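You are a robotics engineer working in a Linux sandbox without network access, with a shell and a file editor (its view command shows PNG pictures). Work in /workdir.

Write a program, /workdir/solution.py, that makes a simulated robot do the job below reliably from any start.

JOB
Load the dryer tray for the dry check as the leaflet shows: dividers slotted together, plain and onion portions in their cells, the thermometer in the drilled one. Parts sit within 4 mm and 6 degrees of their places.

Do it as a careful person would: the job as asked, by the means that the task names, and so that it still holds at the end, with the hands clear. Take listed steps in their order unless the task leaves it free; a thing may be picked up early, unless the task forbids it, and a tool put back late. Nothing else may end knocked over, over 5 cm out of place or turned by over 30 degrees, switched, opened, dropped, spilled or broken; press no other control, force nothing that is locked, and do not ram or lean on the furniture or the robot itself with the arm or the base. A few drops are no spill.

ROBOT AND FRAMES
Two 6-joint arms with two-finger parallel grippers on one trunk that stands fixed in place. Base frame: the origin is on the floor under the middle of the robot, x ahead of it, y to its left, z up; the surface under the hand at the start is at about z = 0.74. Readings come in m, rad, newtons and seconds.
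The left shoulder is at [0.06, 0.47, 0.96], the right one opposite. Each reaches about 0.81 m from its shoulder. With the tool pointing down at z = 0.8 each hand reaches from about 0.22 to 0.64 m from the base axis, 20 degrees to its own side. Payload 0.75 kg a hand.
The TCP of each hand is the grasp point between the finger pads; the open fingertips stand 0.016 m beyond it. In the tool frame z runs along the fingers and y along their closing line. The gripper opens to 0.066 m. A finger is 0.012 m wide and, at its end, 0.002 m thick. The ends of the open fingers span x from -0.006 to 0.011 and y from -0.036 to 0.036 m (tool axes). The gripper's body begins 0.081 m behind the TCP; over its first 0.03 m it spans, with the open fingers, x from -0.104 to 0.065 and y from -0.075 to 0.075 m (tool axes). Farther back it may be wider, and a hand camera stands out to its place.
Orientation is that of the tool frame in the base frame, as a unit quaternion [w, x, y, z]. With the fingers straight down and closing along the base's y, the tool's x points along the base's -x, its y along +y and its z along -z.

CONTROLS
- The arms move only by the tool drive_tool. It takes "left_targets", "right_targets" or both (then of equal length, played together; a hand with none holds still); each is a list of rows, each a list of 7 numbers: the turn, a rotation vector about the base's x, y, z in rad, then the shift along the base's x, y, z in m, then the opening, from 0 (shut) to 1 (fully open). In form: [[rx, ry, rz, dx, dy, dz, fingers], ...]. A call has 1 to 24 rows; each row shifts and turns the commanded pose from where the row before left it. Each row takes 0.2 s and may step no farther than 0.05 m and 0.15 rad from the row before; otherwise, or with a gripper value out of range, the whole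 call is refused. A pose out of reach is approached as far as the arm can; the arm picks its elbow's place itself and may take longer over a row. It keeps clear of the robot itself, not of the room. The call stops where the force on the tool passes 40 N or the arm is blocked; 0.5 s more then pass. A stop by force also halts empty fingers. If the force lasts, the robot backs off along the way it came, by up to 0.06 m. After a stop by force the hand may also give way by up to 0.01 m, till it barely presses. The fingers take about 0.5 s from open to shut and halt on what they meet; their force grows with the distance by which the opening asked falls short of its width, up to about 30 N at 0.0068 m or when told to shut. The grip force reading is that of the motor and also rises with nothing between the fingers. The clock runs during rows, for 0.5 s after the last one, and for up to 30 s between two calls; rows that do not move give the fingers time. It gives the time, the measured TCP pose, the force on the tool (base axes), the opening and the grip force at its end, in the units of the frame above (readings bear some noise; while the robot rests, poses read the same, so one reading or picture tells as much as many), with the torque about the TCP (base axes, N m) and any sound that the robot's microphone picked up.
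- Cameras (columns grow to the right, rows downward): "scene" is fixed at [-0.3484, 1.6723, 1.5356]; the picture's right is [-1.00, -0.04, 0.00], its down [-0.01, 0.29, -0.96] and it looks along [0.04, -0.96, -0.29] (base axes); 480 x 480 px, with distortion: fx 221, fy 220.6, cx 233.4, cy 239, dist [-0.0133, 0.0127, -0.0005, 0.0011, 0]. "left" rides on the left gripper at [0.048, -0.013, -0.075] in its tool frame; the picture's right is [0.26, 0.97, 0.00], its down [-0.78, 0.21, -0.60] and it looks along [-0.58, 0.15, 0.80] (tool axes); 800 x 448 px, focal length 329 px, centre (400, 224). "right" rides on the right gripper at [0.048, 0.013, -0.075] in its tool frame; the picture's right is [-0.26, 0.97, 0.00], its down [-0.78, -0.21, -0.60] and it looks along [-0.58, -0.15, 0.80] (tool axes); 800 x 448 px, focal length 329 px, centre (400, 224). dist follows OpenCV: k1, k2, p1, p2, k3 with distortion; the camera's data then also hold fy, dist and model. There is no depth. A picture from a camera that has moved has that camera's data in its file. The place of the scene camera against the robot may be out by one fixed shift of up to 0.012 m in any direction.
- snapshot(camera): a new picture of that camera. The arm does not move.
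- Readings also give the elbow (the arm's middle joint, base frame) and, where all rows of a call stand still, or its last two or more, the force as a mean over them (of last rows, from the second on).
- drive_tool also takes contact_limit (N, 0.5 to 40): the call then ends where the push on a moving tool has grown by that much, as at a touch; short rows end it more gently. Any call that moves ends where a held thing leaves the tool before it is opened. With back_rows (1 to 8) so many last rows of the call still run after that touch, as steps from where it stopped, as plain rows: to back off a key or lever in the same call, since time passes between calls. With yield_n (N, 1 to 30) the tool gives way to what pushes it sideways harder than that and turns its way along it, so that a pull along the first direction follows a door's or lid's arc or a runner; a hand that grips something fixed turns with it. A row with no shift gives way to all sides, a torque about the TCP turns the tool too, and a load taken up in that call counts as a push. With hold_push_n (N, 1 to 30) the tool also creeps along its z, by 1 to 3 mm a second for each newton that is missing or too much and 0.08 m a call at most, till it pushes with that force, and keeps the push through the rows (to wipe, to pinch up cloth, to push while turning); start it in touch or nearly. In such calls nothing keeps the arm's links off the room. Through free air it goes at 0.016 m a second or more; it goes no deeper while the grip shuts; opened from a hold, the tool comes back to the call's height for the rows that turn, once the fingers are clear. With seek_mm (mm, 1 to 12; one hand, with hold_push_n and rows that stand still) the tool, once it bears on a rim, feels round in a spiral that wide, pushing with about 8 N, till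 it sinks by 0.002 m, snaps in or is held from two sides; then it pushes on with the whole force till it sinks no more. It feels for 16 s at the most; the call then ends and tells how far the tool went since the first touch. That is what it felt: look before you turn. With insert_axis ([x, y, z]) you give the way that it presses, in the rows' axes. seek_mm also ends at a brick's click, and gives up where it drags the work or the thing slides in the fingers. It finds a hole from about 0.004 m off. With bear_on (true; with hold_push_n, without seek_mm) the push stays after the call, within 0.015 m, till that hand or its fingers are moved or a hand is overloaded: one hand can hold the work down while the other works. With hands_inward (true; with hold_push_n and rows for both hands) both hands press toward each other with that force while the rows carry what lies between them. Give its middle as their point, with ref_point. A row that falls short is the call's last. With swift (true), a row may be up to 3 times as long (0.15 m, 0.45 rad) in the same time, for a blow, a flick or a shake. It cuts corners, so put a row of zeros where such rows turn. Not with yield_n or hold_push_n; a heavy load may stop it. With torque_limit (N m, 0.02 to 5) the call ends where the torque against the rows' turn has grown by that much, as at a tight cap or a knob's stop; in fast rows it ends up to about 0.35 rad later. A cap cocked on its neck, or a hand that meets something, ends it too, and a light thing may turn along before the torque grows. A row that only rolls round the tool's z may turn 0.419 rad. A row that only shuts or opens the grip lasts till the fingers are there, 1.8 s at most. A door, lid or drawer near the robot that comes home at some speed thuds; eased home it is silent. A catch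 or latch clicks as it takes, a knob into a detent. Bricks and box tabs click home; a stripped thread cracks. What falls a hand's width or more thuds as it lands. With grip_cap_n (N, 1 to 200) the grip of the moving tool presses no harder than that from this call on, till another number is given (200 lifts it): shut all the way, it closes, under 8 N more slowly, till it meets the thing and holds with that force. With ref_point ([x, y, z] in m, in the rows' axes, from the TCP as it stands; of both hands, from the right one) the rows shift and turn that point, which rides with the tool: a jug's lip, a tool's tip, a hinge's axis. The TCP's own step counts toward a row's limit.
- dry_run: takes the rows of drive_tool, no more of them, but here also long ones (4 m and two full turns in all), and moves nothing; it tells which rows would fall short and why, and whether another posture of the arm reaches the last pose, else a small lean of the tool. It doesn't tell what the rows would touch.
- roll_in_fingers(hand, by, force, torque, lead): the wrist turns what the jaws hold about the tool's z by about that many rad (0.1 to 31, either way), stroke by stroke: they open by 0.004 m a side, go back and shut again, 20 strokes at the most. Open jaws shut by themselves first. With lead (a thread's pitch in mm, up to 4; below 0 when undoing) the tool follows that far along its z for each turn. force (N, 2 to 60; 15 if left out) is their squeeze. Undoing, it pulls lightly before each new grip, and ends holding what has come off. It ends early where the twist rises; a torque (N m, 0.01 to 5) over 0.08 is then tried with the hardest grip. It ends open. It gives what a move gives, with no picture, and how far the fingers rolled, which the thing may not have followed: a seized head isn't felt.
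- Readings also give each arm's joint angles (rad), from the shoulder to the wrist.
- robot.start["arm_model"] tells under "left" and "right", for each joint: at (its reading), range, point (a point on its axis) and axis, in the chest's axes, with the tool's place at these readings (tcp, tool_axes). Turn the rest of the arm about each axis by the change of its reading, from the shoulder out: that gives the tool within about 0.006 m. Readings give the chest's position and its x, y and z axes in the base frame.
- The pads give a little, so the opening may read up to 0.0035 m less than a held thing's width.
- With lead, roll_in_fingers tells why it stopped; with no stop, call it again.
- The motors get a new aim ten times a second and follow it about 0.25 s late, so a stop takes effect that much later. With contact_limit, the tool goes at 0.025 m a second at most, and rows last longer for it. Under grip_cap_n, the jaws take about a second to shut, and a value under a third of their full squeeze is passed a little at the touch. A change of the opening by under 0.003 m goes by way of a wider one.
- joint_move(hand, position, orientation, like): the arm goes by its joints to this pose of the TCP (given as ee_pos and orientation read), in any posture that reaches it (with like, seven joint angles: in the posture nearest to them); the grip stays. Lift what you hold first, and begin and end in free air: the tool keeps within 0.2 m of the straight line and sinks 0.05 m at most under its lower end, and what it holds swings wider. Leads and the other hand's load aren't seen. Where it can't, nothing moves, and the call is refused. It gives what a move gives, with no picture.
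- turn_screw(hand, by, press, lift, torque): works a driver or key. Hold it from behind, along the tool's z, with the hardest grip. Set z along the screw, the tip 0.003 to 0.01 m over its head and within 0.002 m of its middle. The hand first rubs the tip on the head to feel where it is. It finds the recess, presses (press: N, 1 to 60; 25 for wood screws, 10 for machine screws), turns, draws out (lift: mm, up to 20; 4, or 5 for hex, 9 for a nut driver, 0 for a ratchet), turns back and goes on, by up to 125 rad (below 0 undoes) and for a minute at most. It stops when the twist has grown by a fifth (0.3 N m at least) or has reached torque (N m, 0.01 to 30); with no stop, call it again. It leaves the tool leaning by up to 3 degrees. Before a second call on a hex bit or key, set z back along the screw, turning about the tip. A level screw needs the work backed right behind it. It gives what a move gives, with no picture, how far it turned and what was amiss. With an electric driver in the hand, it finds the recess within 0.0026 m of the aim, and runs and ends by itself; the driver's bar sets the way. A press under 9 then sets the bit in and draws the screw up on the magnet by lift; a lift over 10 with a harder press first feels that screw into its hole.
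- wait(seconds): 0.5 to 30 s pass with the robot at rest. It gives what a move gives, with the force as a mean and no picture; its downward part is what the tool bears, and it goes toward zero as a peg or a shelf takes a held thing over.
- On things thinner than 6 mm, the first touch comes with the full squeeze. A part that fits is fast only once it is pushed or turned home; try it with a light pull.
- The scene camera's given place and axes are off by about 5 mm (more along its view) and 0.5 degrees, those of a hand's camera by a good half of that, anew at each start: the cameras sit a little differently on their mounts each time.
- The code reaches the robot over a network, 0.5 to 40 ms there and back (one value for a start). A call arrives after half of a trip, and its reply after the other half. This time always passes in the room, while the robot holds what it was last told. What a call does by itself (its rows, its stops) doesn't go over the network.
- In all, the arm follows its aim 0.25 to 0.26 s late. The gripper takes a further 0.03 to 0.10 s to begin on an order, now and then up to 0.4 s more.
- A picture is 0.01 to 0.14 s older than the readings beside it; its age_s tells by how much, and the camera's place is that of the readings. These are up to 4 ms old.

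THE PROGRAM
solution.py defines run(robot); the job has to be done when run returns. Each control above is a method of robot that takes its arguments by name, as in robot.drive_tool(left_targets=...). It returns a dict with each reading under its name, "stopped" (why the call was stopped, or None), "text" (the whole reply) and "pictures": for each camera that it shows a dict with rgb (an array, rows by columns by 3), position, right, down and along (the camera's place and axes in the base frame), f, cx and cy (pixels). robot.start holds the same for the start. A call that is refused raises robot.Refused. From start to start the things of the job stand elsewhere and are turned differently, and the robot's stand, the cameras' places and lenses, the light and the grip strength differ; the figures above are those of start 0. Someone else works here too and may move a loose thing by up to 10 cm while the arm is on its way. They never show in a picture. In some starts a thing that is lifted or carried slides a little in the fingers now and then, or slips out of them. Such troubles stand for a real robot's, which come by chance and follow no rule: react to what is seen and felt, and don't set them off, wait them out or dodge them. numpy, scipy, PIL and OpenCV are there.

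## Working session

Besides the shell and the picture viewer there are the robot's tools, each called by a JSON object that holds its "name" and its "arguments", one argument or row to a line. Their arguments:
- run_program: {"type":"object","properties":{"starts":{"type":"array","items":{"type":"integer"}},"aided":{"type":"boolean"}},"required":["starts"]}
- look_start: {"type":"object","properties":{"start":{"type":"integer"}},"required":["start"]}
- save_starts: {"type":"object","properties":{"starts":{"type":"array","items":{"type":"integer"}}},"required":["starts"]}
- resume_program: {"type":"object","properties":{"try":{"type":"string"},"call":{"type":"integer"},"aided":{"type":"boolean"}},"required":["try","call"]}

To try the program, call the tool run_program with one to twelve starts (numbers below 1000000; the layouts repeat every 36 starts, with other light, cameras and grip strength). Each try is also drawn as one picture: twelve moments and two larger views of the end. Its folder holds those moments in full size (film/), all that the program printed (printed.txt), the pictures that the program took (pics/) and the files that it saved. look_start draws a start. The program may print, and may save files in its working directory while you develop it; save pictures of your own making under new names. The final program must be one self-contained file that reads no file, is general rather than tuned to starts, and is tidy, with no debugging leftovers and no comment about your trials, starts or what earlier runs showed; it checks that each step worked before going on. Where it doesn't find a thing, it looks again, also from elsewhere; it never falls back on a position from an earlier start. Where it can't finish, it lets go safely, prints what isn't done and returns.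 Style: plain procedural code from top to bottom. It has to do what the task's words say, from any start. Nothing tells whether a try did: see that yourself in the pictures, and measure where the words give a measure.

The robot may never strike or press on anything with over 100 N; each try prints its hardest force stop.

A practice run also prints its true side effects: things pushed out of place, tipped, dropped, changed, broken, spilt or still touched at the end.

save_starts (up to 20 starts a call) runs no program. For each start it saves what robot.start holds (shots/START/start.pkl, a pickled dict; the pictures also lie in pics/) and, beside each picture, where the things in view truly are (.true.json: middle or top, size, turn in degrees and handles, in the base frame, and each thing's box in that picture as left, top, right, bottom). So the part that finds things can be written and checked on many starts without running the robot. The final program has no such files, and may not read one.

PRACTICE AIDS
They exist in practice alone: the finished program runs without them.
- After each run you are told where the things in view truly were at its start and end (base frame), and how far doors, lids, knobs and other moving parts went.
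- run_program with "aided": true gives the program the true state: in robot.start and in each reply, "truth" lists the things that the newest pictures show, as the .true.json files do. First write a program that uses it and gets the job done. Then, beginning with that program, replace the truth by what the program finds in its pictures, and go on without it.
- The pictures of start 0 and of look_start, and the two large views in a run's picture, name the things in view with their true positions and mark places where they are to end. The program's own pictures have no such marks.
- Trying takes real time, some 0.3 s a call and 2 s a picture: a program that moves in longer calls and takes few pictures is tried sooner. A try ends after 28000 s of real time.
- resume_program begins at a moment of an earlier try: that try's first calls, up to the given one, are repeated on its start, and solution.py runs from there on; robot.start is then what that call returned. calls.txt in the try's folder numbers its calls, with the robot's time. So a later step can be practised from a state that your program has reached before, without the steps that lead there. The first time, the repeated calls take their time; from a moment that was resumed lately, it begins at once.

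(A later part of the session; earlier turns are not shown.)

```bash
cd /workdir && cat build.sh && wc -l src/*.py && cat src/a_base.py src/b_arm.py
```

```text
#!/bin/sh
# build.sh test_file : library parts + dev harness + test
cd /workdir/src && cat $(ls [a-s]_*.py ef_*.py | sort) z_dev.py "$@" > ../solution.py && python -c "import ast;ast.parse(open('/workdir/solution.py').read())"
   73 src/a_base.py
  210 src/b_arm.py
  100 src/c_things.py
  262 src/d_see.py
  125 src/e_find.py
  127 src/ef_thermo.py
  142 src/f_plan.py
  153 src/g_look.py
  175 src/h_handle.py
  156 src/k_job.py
   25 src/t_div.py
   35 src/t_job.py
    7 src/t_leaf.py
   25 src/t_m2.py
   18 src/t_m3.py
   23 src/t_motion.py
   12 src/t_survey.py
   19 src/t_trim.py
   67 src/z_dev.py
 1754 total
"""Load the dryer tray: dividers, portions and thermometer, in the leaflet's order."""
import itertools
from types import SimpleNamespace

import cv2
import numpy as np
from scipy.spatial.transform import Rotation

HANDS = ("left", "right")
UP = np.array([0.0, 0.0, 1.0])


class Trouble(Exception):
    """A step has failed."""


# ------------------------------------------------------------------ geometry

def turn(vector):
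    return Rotation.from_rotvec(vector).as_matrix()


def turn_of(matrix):
    return Rotation.from_matrix(matrix).as_rotvec()


def frame(rotation, position):
    pose = np.eye(4)
    pose[:3, :3], pose[:3, 3] = rotation, position
    return pose


def shift(x=0.0, y=0.0, z=0.0):
    return frame(np.eye(3), (x, y, z))


def about(axis, angle):
    """A turn about the x (0), y (1) or z (2) axis, as a pose."""
    pose, i, j = np.eye(4), (axis + 1) % 3, (axis + 2) % 3
    pose[i, i] = pose[j, j] = np.cos(angle)
    pose[j, i], pose[i, j] = np.sin(angle), -np.sin(angle)
    return pose


def flat(x, y, z, yaw):
    return shift(x, y, z) @ about(2, yaw)


def yaw_of(pose):
    return np.arctan2(pose[1, 0], pose[0, 0])


def inverse(pose):
    return frame(pose[:3, :3].T, -pose[:3, :3].T @ pose[:3, 3])


def place_of(pose, points):
    return np.asarray(points) @ pose[:3, :3].T + pose[:3, 3]


def nudged(pose, step):
    """The pose after a shift and a turn about its own origin, both in outer axes."""
    return frame(turn(step[3:]) @ pose[:3, :3], pose[:3, 3] + step[:3])


def step_between(a, b):
    return np.r_[b[:3, 3] - a[:3, 3], turn_of(b[:3, :3] @ a[:3, :3].T)]


def unit(vector):
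    return vector / np.linalg.norm(vector, axis=-1, keepdims=True)


# ------------------------------------------------------------------ the arms

SHOULDER = (0.06, 0.47, 0.96)
ELBOW_OFFSET, UPPER_ARM, FOREARM, HAND_LENGTH = 0.0595, 0.3, 0.3, 0.2
JOINT_LOW = np.array([-2.0, -1.0, 0.5, -2.2, 0.25, -2.95])
JOINT_HIGH = np.array([2.0, 1.19, 2.6, 2.2, 2.1, 2.95])
STIFFNESS = np.array([43.0, 133.0, 227.0, 25.0, 85.0, 14.0])
FULL_OPENING = 0.066


def new_arm(name, start):
    """An arm's state. Offsets, base and mount are refined from its camera's pictures."""
    side = 1 if name == "left" else -1
    arm = SimpleNamespace(name=name, side=side, offsets=np.zeros(6), fingers=1.0,
                          base=shift(SHOULDER[0], side * SHOULDER[1], SHOULDER[2]),
                          play=np.zeros(6))
    arm.given_base = arm.base.copy()
    read_arm(arm, start)
    picture = start["pictures"][name]
    axes = np.array([picture["right"], picture["down"], picture["along"]]).T
    arm.mount = inverse(tool_pose(arm)) @ frame(turn(turn_of(axes)), picture["position"])
    arm.given_mount = arm.mount.copy()
    arm.focal, arm.centre = picture["f"], np.array([picture["cx"], picture["cy"]]) - 0.5
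    return arm


def chain(side, base, q):
    """The tool's pose, and each joint's axis and a point on it."""
    pose, axes, points = base, [], []
    links = (None, None, shift(ELBOW_OFFSET, 0, UPPER_ARM), shift(0, 0, FOREARM), None, None)
    for angle, axis, link in zip(q, (2, 1, 1, 2, 1, 2), links):
        sign = -side if axis == 2 else 1
        pose = (pose if link is None else pose @ link) @ about(axis, sign * angle)
        axes.append(sign * pose[:3, axis])
        points.append(pose[:3, 3])
    return pose @ shift(0, 0, HAND_LENGTH), np.array(axes), np.array(points)


def tool_pose(arm, q=None):
    """Where the tool truly is at these joint readings."""
    return chain(arm.side, arm.base, (arm.q if q is None else q) + arm.offsets)[0]


def joints_for(arm, poses):
    """The joint readings that put the tool at a pose (or at each of many), or as near as the arm stretches."""
    local = np.moveaxis(inverse(arm.base) @ poses, (-2, -1), (0, 1))
    x, y, z = local[:3, 3] - HAND_LENGTH * local[:3, 2]
    chord, out = np.hypot(ELBOW_OFFSET, UPPER_ARM), np.hypot(x, y)
    crank, heading = np.arctan2(ELBOW_OFFSET, UPPER_ARM), np.arctan2(y, x)
    bend = np.arccos(np.clip((out**2 + z**2 - chord**2 - FOREARM**2) / (2 * chord * FOREARM), -1, 1))
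    shoulder = np.arctan2(out, z) - crank - np.arctan2(FOREARM * np.sin(bend), chord + FOREARM * np.cos(bend))
    pitch = shoulder + bend + crank
    ahead = np.cos(heading) * local[0] + np.sin(heading) * local[1]
    across = np.cos(heading) * local[1] - np.sin(heading) * local[0]
    under, along = np.cos(pitch) * ahead - np.sin(pitch) * local[2], np.sin(pitch) * ahead + np.cos(pitch) * local[2]
    return np.stack([-arm.side * heading, shoulder, bend + crank, -arm.side * np.arctan2(across[2], under[2]),
                     np.arccos(np.clip(along[2], -1, 1)), -arm.side * np.arctan2(along[1], -along[0])],
                    axis=-1) - arm.offsets


def joint_margin(arm, poses):
    """How far the joints stay from their limits at a pose (or at each of many); below zero it is out of reach."""
    q = joints_for(arm, poses)
    return np.minimum(q - JOINT_LOW, JOINT_HIGH - q).min(axis=-1)


def read_arm(arm, reply):
    q = np.delete(reply[arm.name + "_joint angles"], 2)
    pose, axes, points = chain(arm.side, arm.given_base, q)
    levers = np.cross(axes, pose[:3, 3] - points).T
    miss = reply[arm.name + "_ee_pos"] - pose[:3, 3]
    arm.q = q + levers.T @ np.linalg.solve(levers @ levers.T + 0.05 * np.eye(3), miss)
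    arm.width = reply[arm.name + "_grip_width"]
    arm.force = np.array(reply[arm.name + "_force"])
    arm.torques = np.r_[np.cross(axes[:3], points[4] - points[:3]) @ arm.force,
                        axes[3:] @ reply[arm.name + "_ft_torque"]]


def half_play(q):
    """Half of the stretch over which friction holds each joint while its command moves."""
    stretch = UPPER_ARM * np.sin(q[1] + 0.2) + FOREARM * np.sin(q[1] + q[2])
    return np.array([0.0028, 0.0085 + 0.023 * stretch, 0.0075, 0.002, 0.0033, 0.0038])


def sag(q):
    """How far the joints rest from their commands, friction apart."""
    return np.array([0, 0.018 + half_play(q)[1], -0.017, 0, 0.002, 0])


def commands_along(arm, path):
    """Joint commands that make the joints follow the path: each reversal first takes up the play."""
    play, last = np.clip(arm.play, -1, 1), arm.q
    commands = [last + arm.play * half_play(last) - sag(last)]
    for q in path:
        moving = np.abs(q - last) > 0.0009
        play = np.where(moving, np.sign(q - last), play)
        if len(commands) == 1 and len(path) > 1 and np.abs(play - arm.play).max() > 0.5:
            commands.append(last + play * half_play(last) - sag(last))
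        last = np.where(moving, q, last)
        commands.append(last + play * half_play(last) - sag(last))
    return commands, play


def rows_for(arm, commands, fingers):
    poses = [chain(arm.side, arm.given_base, q)[0] for q in commands]
    steps = [step_between(a, b) for a, b in zip(poses, poses[1:])]
    return [[*map(float, step[3:]), *map(float, step[:3]), float(fingers)] for step in steps]


def split_long(rows):
    """Cut rows that step too far into equal parts, for all hands alike."""
    count = max(map(len, rows.values()))
    rows = {hand: [[0.0] * 6 + r[0][6:]] * (count - len(r)) + r for hand, r in rows.items()}
    result = {hand: [] for hand in rows}
    for i in range(count):
        parts = 1 + int(max(max(np.linalg.norm(r[i][:3]) / 0.149, np.linalg.norm(r[i][3:6]) / 0.049)
                            for r in rows.values()))
        for hand, r in rows.items():
            result[hand] += [[value / parts for value in r[i][:6]] + r[i][6:]] * parts
    return result


def drive(w, rows, **options):
    """Play rows of any number and read the arms. A call that is stopped is a trouble."""
    for first in range(0, max(map(len, rows.values())), 24):
        reply = w.robot.drive_tool(**{hand + "_targets": r[first:first + 24] for hand, r in rows.items()}, **options)
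        for arm in w.arms.values():
            read_arm(arm, reply)
        if reply["stopped"]:
            for arm in (w.arms[hand] for hand in rows):
                arm.play = np.clip(([0, 0.8, 0.2, 0, 0, 0] - arm.torques) / STIFFNESS / half_play(arm.q), -1, 1)
            raise Trouble("a move was stopped: " + reply["stopped"])


def follow(w, paths, rest=1, touching=False):
    """Drive the hands along joint paths of equal length; what a touching hand falls short by stays as a push."""
    plans = {hand: commands_along(w.arms[hand], path) for hand, path in paths.items()}
    drive(w, split_long({hand: rows_for(w.arms[hand], commands + commands[-1:] * rest, w.arms[hand].fingers)
                         for hand, (commands, _) in plans.items()}))
    for hand, (_, play) in plans.items():
        arm = w.arms[hand]
        short = paths[hand][-1] - arm.q
        blocked = touching & (np.abs(short) > 0.004)
        arm.play = play + blocked * short / half_play(arm.q)


def without_reversal(arm, q):
    """Joints near q that spare the shoulder a small reversal, whose play would spoil a fine move."""
    back = arm.q[1] - q[1]
    if not 0 < back * np.clip(arm.play[1], -1, 1) < 0.012:
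        return q
    pose, axes, points = chain(arm.side, arm.base, q + arm.offsets)
    effect = (np.c_[np.cross(axes, pose[:3, 3] - points), axes] * [1, 1, 0.3, 0.1, 0.1, 0.1]).T
    others = np.linalg.lstsq(np.delete(effect, 1, axis=1), -back * effect[:, 1], rcond=None)[0]
    return q + np.insert(others, 1, back)


def line(w, goals, pace=0.03, rest=1, touching=False):
    """Move the tools in straight lines to their goals, by `pace` metres a row."""
    starts = {hand: tool_pose(w.arms[hand]) for hand in goals}
    steps = {hand: step_between(starts[hand], goal) for hand, goal in goals.items()}
    count = 1 + int(max(max(np.linalg.norm(s[:3]), np.linalg.norm(s[3:]) / 4) for s in steps.values()) / pace)
    paths = {}
    for hand in goals:
        arm = w.arms[hand]
        path = joints_for(arm, np.array([nudged(starts[hand], steps[hand] * (i + 1) / count) for i in range(count)]))
        path = np.clip(np.unwrap([arm.q, *path], axis=0)[1:], JOINT_LOW - 0.1, JOINT_HIGH + [0.1, 0.02, 0.1, 0.1, 0.1, 0.1])
        paths[hand] = [without_reversal(arm, q) for q in path] if pace < 0.015 else path
    follow(w, paths, rest, touching)


def miss_of(w, goals):
    return max((goal[:3, 3] - tool_pose(w.arms[hand])[:3, 3] for hand, goal in goals.items()), key=np.linalg.norm)


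def raised(goals, height):
    return {hand: shift(z=height) @ goal for hand, goal in goals.items()}


def settle(w, goals, tolerance=0.0009, touching=False):
    """Move to the goals slowly, and again while the tools stand beside them."""
    for _ in range(5):
        line(w, goals, 0.008, touching=touching)
        if np.abs(miss_of(w, goals)[:2]).max() < tolerance:
            break


def travel(w, goals, arch=0.04, pace=0.04):
    """Move the tools in arches through free air; the wrists turn as their joints allow."""
    ends = {hand: joints_for(w.arms[hand], goal) for hand, goal in goals.items()}
    starts = {hand: tool_pose(w.arms[hand]) for hand in goals}
    count = 1 + int(max(max(np.linalg.norm(goals[hand][:3, 3] - starts[hand][:3, 3]),
                            np.abs(ends[hand] - w.arms[hand].q).max() / 3) for hand in goals) / pace)
    paths = {hand: [] for hand in goals}
    for (hand, goal), i in itertools.product(goals.items(), range(count)):
        arm, part = w.arms[hand], (i + 1) / count
        q = arm.q + part * (ends[hand] - arm.q)
        pose = tool_pose(arm, q)
        pose[:3, 3] = starts[hand][:3, 3] + part * (goal[:3, 3] - starts[hand][:3, 3])
        pose[2, 3] += min(arch, 0.02 * (i + 1), 0.02 * (count - 1 - i))
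        paths[hand].append(joints_for(arm, pose) if joint_margin(arm, pose) > -0.02 else q)
    follow(w, paths, rest=2)


def set_fingers(w, hands, width):
    for hand in hands:
        w.arms[hand].fingers = min(width / FULL_OPENING, 1.0)
    drive(w, {hand: [[0.0] * 6 + [w.arms[hand].fingers]] for hand in hands})
```

```bash
cd /workdir && cat src/c_things.py src/d_see.py
```

```text
# ------------------------------------------------------------------ the things

TABLE_TOP, BOARD_TOP, TRAY_FLOOR = 0.740, 0.748, 0.751
NOTCHES, NOTCH = (0.15, 0.05, -0.05, -0.15), 0.005


def block(length, width, height, x=0.0, z=0.0, y=0.0):
    """A box as its lowest and highest corner."""
    half = np.array([length, width, height]) / 2
    return np.array([[x, y, z] - half, [x, y, z] + half])


def divider_blocks(length, foot, notches, notched_side):
    """A strip with a foot at each end and notches of half its height."""
    inner = length / 2 - 0.003
    cuts = [-inner] + [x + side * NOTCH / 2 for x in notches for side in (-1, 1)] + [inner]
    return ([block(2 * inner, 0.003, 0.008, z=-0.004 * notched_side)]
            + [block(b - a, 0.003, 0.008, (a + b) / 2, 0.004 * notched_side) for a, b in zip(cuts[::2], cuts[1::2])]
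            + [block(0.003, foot, 0.016, end * (inner + 0.0015)) for end in (-1, 1)])


def kind(size, blocks, colour, ground=None, rounding=0.0, rough=0.0002, spacing=0.008, solids=None):
    """A kind of thing: the rounded blocks that make its outline, its colour, the colour behind its edges,
    their roughness, and the solids that it fills."""
    return SimpleNamespace(size=np.array(size), blocks=blocks, colour=colour, ground=ground, rounding=rounding,
                           rough=rough, spacing=spacing, solids=np.array(blocks if solids is None else solids))


TRAY_SOLIDS = ([block(0.5, 0.19, 0.003, z=-0.009)] + [block(0.52, 0.006, 0.02, y=y) for y in (-0.0985, 0.0985)]
               + [block(0.006, 0.2, 0.02, x=x) for x in (-0.2565, 0.2565)])
KINDS = {
    "board": kind((0.9, 0.375, 0.008), [block(0.9, 0.375, 0.008)], "green", "grey", rough=0.0005),
    "tray": kind((0.52, 0.204, 0.021), [block(0.5168, 0.2006, 0.0001, z=0.0089)], "grey", "green", 0.0012, 0.0005,
                 solids=TRAY_SOLIDS),
    "long": kind((0.498, 0.04, 0.016), divider_blocks(0.498, 0.04, NOTCHES, 1), "blue", spacing=0.0035),
    "cross": kind((0.183, 0.016, 0.016), divider_blocks(0.183, 0.016, [0.0], -1), "blue", spacing=0.0025),
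    "portion": kind((0.09, 0.058, 0.022), [block(0.0803, 0.0484, 0.015, z=0.0005)], "brown", None, 0.0038,
                    0.0008, 0.003, [block(0.088, 0.056, 0.022)]),
    "thermometer": kind((0.03, 0.03, 0.073), [], "steel", solids=[block(0.027, 0.027, 0.009),
                                                                  block(0.003, 0.003, 0.032, z=-0.0205)]),
    "stand": kind((0.044, 0.044, 0.026), [], "dark", solids=[block(0.04, 0.04, 0.006, z=-0.01), block(0.019, 0.019, 0.026)]),
    "fingers": kind((0, 0, 0), [], "dark", rough=0.00005),
}
FINGER_EDGES = np.array([[[0.00884, -0.00069, 0.016], [0.01634, 0.01418, -0.02]],
                         [[0.00233, -0.00215, 0.016], [-0.01402, 0.00236, -0.03]]])
FINGER_HULLS = [[(0.0068, 0, 0.017), (0.0068, 0.002, 0.017), (-0.005, 0, 0.017), (0.021, 0.021, -0.038),
                 (0.018, 0, -0.038), (-0.02, 0.001, -0.06), (-0.02, 0.026, -0.06)],
                [(x, y, z) for x, z in ((0.015, -0.035), (0.027, -0.047), (0.03, -0.06), (0, -0.07))
                 for y in (0.001, 0.023)]]
CORNERS = np.array(list(itertools.product((-0.5, 0.5), repeat=3)))


def new_thing(name, pose, hand=None):
    """A thing's pose is in the base frame or, while a hand holds it, in that hand's tool frame."""
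    return SimpleNamespace(name=name, sort=name, kind=KINDS[name], pose=pose, hand=hand, in_tray=False,
                           shown=0, seen=0.0, ends_seen=0.0, sighting=0.0, handled=0, inspected=True, tolerance=0.003)


def surroundings(w):
    """The bin and the leaflet that stand behind the board, as boxes with their poses."""
    board = flat(*w.board.pose[:2, 3], TABLE_TOP, yaw_of(w.board.pose) % np.pi - np.pi / 2)
    return [(board, block(0.3, 0.44, 0.16, x=0.38, y=0.07)), (board, block(0.24, 0.36, 0.28, x=0.38, y=0.07)),
            (board, block(0.3, 0.48, 0.7, x=0.37, y=-0.39))]


def move_to(w, thing, pose):
    """Note a thing's new pose; the tray takes its contents along."""
    if thing.name == "tray":
        for other in w.things:
            if other.in_tray:
                other.pose = pose @ inverse(thing.pose) @ other.pose
    thing.pose = pose


def where(w, thing):
    return thing.pose if thing.hand is None else tool_pose(w.arms[thing.hand]) @ thing.pose


def over_tray(w, x, y):
    return (np.abs(place_of(inverse(w.tray.pose), (x, y, 0))[:2]) < w.tray.kind.size[:2] / 2).all()


def resting(w, name, x, y, yaw):
    """The pose of a thing that lies in the tray, on the board, on the table or aslant across the board's edge."""
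    size, board = KINDS[name].size, w.board.pose
    if over_tray(w, x, y):
        return flat(x, y, TRAY_FLOOR + size[2] / 2, yaw)
    beyond = np.abs(place_of(inverse(board), (x, y, 0))[:2]) - w.board.kind.size[:2] / 2
    axis = int(beyond.argmax())
    outward = board[:3, axis] * np.sign(board[:2, axis] @ ((x, y) - board[:2, 3]))
    extent = np.abs(outward @ about(2, yaw)[:3, :2]) @ size[:2] / 2
    if beyond[axis] <= 0:
        return flat(x, y, BOARD_TOP + size[2] / 2, yaw)
    if beyond[axis] >= extent:
        return flat(x, y, TABLE_TOP + size[2] / 2, yaw)
    slope = (BOARD_TOP - TABLE_TOP) / (beyond[axis] + extent)
    return nudged(flat(x, y, TABLE_TOP + slope * extent + size[2] / 2, yaw),
                  np.r_[0, 0, 0, np.cross(UP, outward) * min(slope, 0.25)])


# ------------------------------------------------------------------ pictures

def ramp(value, zero, one):
    return np.clip((value - zero) / (one - zero), 0, 1)


def white_balance(pictures):
    """Gains that give the green board its known colour."""
    pixels = np.vstack([rgb[::4, ::4].reshape(-1, 3) for rgb in pictures]) + 4.0
    tints = np.log(pixels[:, [0, 2]] / pixels[:, [1]])
    centre = np.array([-0.38, -0.16])
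    for radius in (0.2, 0.15, 0.1, 0.1):
        board = (np.linalg.norm(tints - centre, axis=1) < radius) & (pixels[:, 1] > 50)
        centre = np.median(tints[board], axis=0)
    red, blue = np.exp([-0.36, -0.12] - centre)
    return np.float32([red, 1, blue]) * np.float32(104 / np.median(pixels[board, 1]))


def colour_maps(rgb, gains):
    """How surely each pixel has each of the colours that matter here, from 0 to 255."""
    smooth = (cv2.GaussianBlur(np.float32(rgb), (0, 0), 0.7) + 4) * gains
    red, blue = np.log(smooth[..., 0] / smooth[..., 1]), np.log(smooth[..., 2] / smooth[..., 1])
    bright, plain = smooth.max(axis=2), ramp(np.hypot(red, blue), 0.22, 0.12)
    maps = {"blue": ramp(blue, 0.14, 0.32) * ramp(red, -0.05, -0.25),
            "green": ramp(red, -0.1, -0.24) * ramp(blue, 0.04, -0.04) * ramp(red, -0.85, -0.65) * ramp(bright, 18, 28),
            "brown": ramp(red, 0.0, 0.1) * ramp(red - blue, 0.22, 0.38),
            "grey": plain * ramp(bright, 55, 75),
            "dark": ramp(bright, 68, 52)}
    return {name: np.uint8(255 * value) for name, value in maps.items()}


def pixels_of(arm, camera, points):
    """Where points of the base frame lie in the picture, and their depths."""
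    local = place_of(inverse(camera), points)
    return arm.centre + arm.focal * local[:, :2] / np.maximum(local[:, 2:], 1e-3), local[:, 2]


def sample(image, pixels):
    grid = np.float32(pixels.reshape(len(pixels), -1, 2))
    values = cv2.remap(image, grid, None, cv2.INTER_LINEAR)
    return np.float32(values).reshape(pixels.shape[:-1] + image.shape[2:])


SURVEYING = np.array([0.0005] * 3 + [0.0018] * 3)
WORKING = np.array([0.0005, 0.0005, 0.0012, 0.004, 0.004, 0.002])
WATCHING = np.array([0.0025] * 3 + [0.007] * 3)


def look(w, hand, doubt=WORKING):
    """Take a picture with a hand's camera, and note how the arms stood and how doubtful its pose is."""
    rgb = np.ascontiguousarray(w.robot.snapshot(camera=hand)["pictures"][hand]["rgb"])
    return SimpleNamespace(arm=w.arms[hand], rgb=rgb, colours=None, doubt=doubt, slack=np.zeros(6),
                           stances=[(arm, arm.q, arm.width) for arm in w.arms.values()], width=w.arms[hand].width)


def colours_of(view):
    if view.colours is None:
        view.colours = colour_maps(view.rgb, view.arm.gains)
    return view.colours


def joints_in(view, arm):
    return next(q for other, q, _ in view.stances if other is arm)


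def tool_in(view, arm):
    return nudged(tool_pose(arm, joints_in(view, arm)), view.slack * (arm is view.arm))


def camera_in(view):
    return tool_in(view, view.arm) @ view.arm.mount


def pose_in(w, view, thing):
    return thing.pose if thing.hand is None else tool_in(view, w.arms[thing.hand]) @ thing.pose


def clear_of_fingers(view):
    """A mask of the pixels that the fingers of both hands leave free."""
    mask, camera = np.full(view.rgb.shape[:2], 255, np.uint8), camera_in(view)
    for (arm, _, width), hull, side in itertools.product(view.stances, FINGER_HULLS, (-1, 1)):
        points = place_of(tool_in(view, arm), (np.array(hull) + (0, width / 2, 0)) * (1, side, 1))
        pixels, depths = pixels_of(view.arm, camera, points)
        if arm is view.arm or depths.min() > 0.02:
            cv2.fillConvexPoly(mask, cv2.convexHull(np.int32(np.clip(pixels, -3000, 3000))), 0)
    return cv2.erode(mask, np.ones((9, 9), np.uint8), borderType=cv2.BORDER_CONSTANT, borderValue=0)


# ------------------------------------------------------------------ fitting outlines to pictures

def block_outline(corners, eye, spacing):
    """Points on a box's outline as seen from the eye, each with its outward and its lengthwise direction."""
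    rows, facing = [np.zeros((0, 9))], np.array([eye < corners[0], eye > corners[1]])
    for along, a, b in itertools.product(range(3), (0, 1), (0, 1)):
        i, j = (along + 1) % 3, (along + 2) % 3
        if facing[a, i] != facing[b, j]:
            count = max(1, int((corners[1, along] - corners[0, along]) / spacing))
            edge = np.zeros((count, 9))
            edge[:, along] = np.linspace(*corners[:, along], 2 * count + 1)[1::2]
            edge[:, [i, j, 3 + i, 3 + j, 6 + along]] = corners[a, i], corners[b, j], 2 * a - 1, 2 * b - 1, 1
            rows.append(edge)
    return np.vstack(rows)


def finger_outline(width):
    rows = []
    for side, (edge, front) in itertools.product((-1, 1), zip(FINGER_EDGES, (1, -1))):
        tip, root = (edge + (0, width / 2, 0)) * (1, side, 1)
        rows += [np.r_[tip + part * (root - tip), front, 0, 0, unit(root - tip)] for part in np.linspace(0.2, 1, 25)]
    return np.array(rows)


def hidden_by(thing, pose, eye, points, alike):
    """Which sight lines meet the thing before the points or, if it is coloured alike, anywhere."""
    start = place_of(inverse(pose), eye)
    rays = place_of(inverse(pose), points) - start
    cuts = (thing.kind.solids[:, :, None] - start) / np.where(np.abs(rays) < 1e-9, 1e-9, rays)
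    enter, leave = cuts.min(axis=1).max(axis=2), cuts.max(axis=1).min(axis=2)
    return ((enter < leave) & (leave > 0) & ((enter < 1) | alike)).any(axis=0)


def find_edges(view, inside, outside, pixels, normals, reach):
    """Search across the expected outline for the change of colour. Returns its offsets and how clear it is."""
    steps = np.arange(-reach - 4, reach + 5)
    across = pixels[:, None] + steps[:, None] * normals[:, None]
    within, without = sample(inside, across), sample(outside, across)
    at = np.arange(4, len(steps) - 4)
    clarity = np.minimum((within[:, at - 1] + within[:, at - 2]) / 2,
                         (without[:, at + 2] + without[:, at + 3] + without[:, at + 4]) / 3) / 255
    clarity *= 1 - 0.4 * (steps[at] / reach) ** 2
    offsets = np.float64(steps[at][clarity.argmax(axis=1)])
    for _ in range(2):
        profile = sample(view.rgb, pixels[:, None] + (offsets[:, None] + np.linspace(-2.5, 2.5, 11))[..., None]
                         * normals[:, None])
        ground = profile[:, -2:].mean(axis=1, keepdims=True)
        contrast = profile[:, :2].mean(axis=1, keepdims=True) - ground
        share = ((profile - ground) * contrast).sum(axis=2) / ((contrast**2).sum(axis=2) + 1e-6)
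        offsets += (np.clip(share, 0, 1).sum(axis=1) - 5.5) / 2
    return offsets, clarity.max(axis=1)


def measure(w, view, thing, free_pixels, doubt):
    """Compare a thing's expected outline with a picture, searching as far as `doubt` metres from it."""
    arm, camera, pose, shape = view.arm, camera_in(view), pose_in(w, view, thing), thing.kind
    eye = camera[:3, 3]
    if thing.name == "fingers":
        outline = finger_outline(view.width)
    else:
        outline = np.vstack([block_outline(b, place_of(inverse(pose), eye), shape.spacing) for b in shape.blocks])
    points, ends = place_of(pose, outline[:, :3]), np.abs(outline[:, 0]) > shape.size[0] / 2 - 0.006
    planes = unit(np.cross(points - eye, outline[:, 6:] @ pose[:3, :3].T))
    planes *= np.sign((planes * (outline[:, 3:6] @ pose[:3, :3].T)).sum(axis=1))[:, None]
    points += shape.rounding * planes
    pixels, depths = pixels_of(arm, camera, points)
    keep = (depths > 0.03) & (depths < 0.6) & (np.abs(pixels - arm.centre) < arm.centre - 5).all(axis=1)
    if thing.name != "fingers" and keep.any():
        keep[keep] = sample(free_pixels, pixels[keep]) > 250
        apart = np.unique(np.round(np.c_[pixels / 4, planes]), axis=0, return_index=True)[1]
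        keep &= np.isin(np.arange(len(keep)), apart)
        beside = points + planes * 3 * depths[:, None] / arm.focal
        for other in w.things:
            if keep.any() and other.name != "board":
                keep[keep] = ~hidden_by(other, pose_in(w, view, other), eye, beside[keep],
                                        other.kind.colour == shape.colour != "grey")
    if keep.sum() < 3:
        return None
    points, pixels, depths, planes = points[keep], pixels[keep], depths[keep], planes[keep]
    slant = planes @ camera[:3, :2]
    scale = depths * np.linalg.norm(slant, axis=1) / arm.focal
    colours = colours_of(view)
    outside = colours[shape.ground] if shape.ground else 255 - colours[shape.colour]
    reach = int(np.clip(doubt / np.median(scale), 3, 45))
    offsets, clarity = find_edges(view, colours[shape.colour], outside, pixels, unit(slant), reach)
    return SimpleNamespace(view=view, thing=thing, clear=clarity > 0.4, gaps=offsets * scale,
                           slopes=np.c_[planes, np.cross(points, planes)], ends=ends[keep],
                           noise=np.hypot(np.hypot(0.4 * scale, shape.rough), (reach - 3) * scale / 5),
                           pixels=pixels, normals=unit(slant), scale=scale)  # dev


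def twists(pose, axes=None):
    """Shifts and turns about a pose's origin, along the given axes, as twists about the base's origin."""
    axes = np.eye(3) if axes is None else axes
    return np.block([[axes, np.cross(pose[:3, 3], axes.T).T], [np.zeros((3, 3)), axes]])


def arm_twists(view, arm):
    """How the tool moves with the arm's joint offsets and with its base."""
    _, axes, points = chain(arm.side, arm.base, joints_in(view, arm) + arm.offsets)
    return np.hstack([np.c_[np.cross(points, axes), axes].T, twists(arm.base)])


ARM_DOUBT = np.r_[0.02, 0.02, 0.02, 0.05, 0.02, 0.03, [0.003] * 3, [0.012] * 3, [0.0025] * 3, [0.003] * 3]


def gap_slopes(w, found, columns, size):
    """How a measured outline moves against its camera with each unknown."""
    view, thing, result = found.view, found.thing, np.zeros((6, size))
    for hand, sign in ((view.arm.name, -1), (thing.hand, 1)):
        if hand == view.arm.name:
            result[:, columns[id(view)]] += sign * twists(tool_in(view, view.arm))
        if hand in columns:
            result[:, columns[hand][:12]] += sign * arm_twists(view, w.arms[hand])
    if view.arm.name in columns:
        result[:, columns[view.arm.name][12:]] -= twists(camera_in(view), tool_in(view, view.arm)[:3, :3])
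    if thing.in_tray and id(w.tray) in columns:
        result[:, columns[id(w.tray)]] += twists(w.tray.pose)
    if id(thing) in columns:
        axes = None if thing.hand is None else tool_in(view, w.arms[thing.hand])[:3, :3]
        result[:, columns[id(thing)]] += twists(pose_in(w, view, thing), axes)
    return result


def fit(w, views, loose, fixed=(), doubts=(0.008, 0.005, 0.003, 0.001, 0.001), calibrate=False, unseen=None):
    """Move the loose things, given as (thing, doubt of its pose), till their outlines match the pictures.

    Each picture's camera pose gives a little, held by the fixed things; with `calibrate`, so do the arms'
    offsets, bases and camera mounts. Each thing's `shown` becomes the number of its outline's points in view,
    `seen` the share of them that match, and `ends_seen` the share that is found at its ends.
    """
    things = [thing for thing, _ in loose if thing is not unseen] + list(fixed)
    arms = list(w.arms.values()) if calibrate else []
    priors = ([(id(thing), doubt) for thing, doubt in loose] + [(arm.name, ARM_DOUBT) for arm in arms]
              + [(id(view), view.doubt) for view in views])
    ends = np.cumsum([len(doubt) for _, doubt in priors])
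    columns = {key: np.arange(end - len(doubt), end) for (key, doubt), end in zip(priors, ends)}
    stiffness = 1 / np.concatenate([doubt for _, doubt in priors]) ** 2
    strain = np.concatenate([np.zeros(6 * len(loose))]
                            + [np.r_[arm.offsets, step_between(arm.given_base, arm.base),
                                     step_between(arm.given_mount, arm.mount)] for arm in arms]
                            + [view.slack for view in views])
    for doubt in doubts:
        masks = [clear_of_fingers(view) for view in views]
        measured = [measure(w, view, thing, mask, doubt) for view, mask in zip(views, masks) for thing in things
                    if thing.name != "fingers" or thing.hand == view.arm.name]
        measured = [found for found in measured if found is not None]
        slopes = [gap_slopes(w, found, columns, ends[-1]) for found in measured]
        change = np.zeros(ends[-1])
        for _ in range(4):
            information, pull = np.diag(stiffness), -stiffness * strain
            for found, slope in zip(measured, slopes):
                misses = (found.gaps - found.slopes @ (slope @ change)) / found.noise
                weights = found.clear / (1 + (misses / 2) ** 2) ** 2 / found.noise**2 / max(3, found.clear.sum() / 12)
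                information += slope.T @ ((found.slopes.T * weights) @ found.slopes) @ slope
                pull += slope.T @ (found.slopes.T @ (weights * found.gaps))
            change = np.linalg.solve(information, pull)
        strain += change
        for thing, _ in loose:
            move_to(w, thing, nudged(thing.pose, change[columns[id(thing)]]))
        for arm in arms:
            offsets, base, mount = change[columns[arm.name]].reshape(3, 6)
            arm.offsets, arm.base, arm.mount = arm.offsets + offsets, nudged(arm.base, base), nudged(arm.mount, mount)
        for view in views:
            view.slack = view.slack + change[columns[id(view)]]
    for thing in things:
        own = [(found.clear, np.abs(found.gaps) < 2.5 * found.noise, found.ends)
               for found in measured if found.thing is thing]
        clear, near, ends = np.hstack([np.zeros((3, 0), bool), *own])
        thing.shown, thing.seen = len(clear), (clear & near).sum() / (5 + len(clear))
        thing.ends_seen = (2 + (clear & ends).sum()) / (3 + ends.sum())
    w.measured = measured  # dev
```

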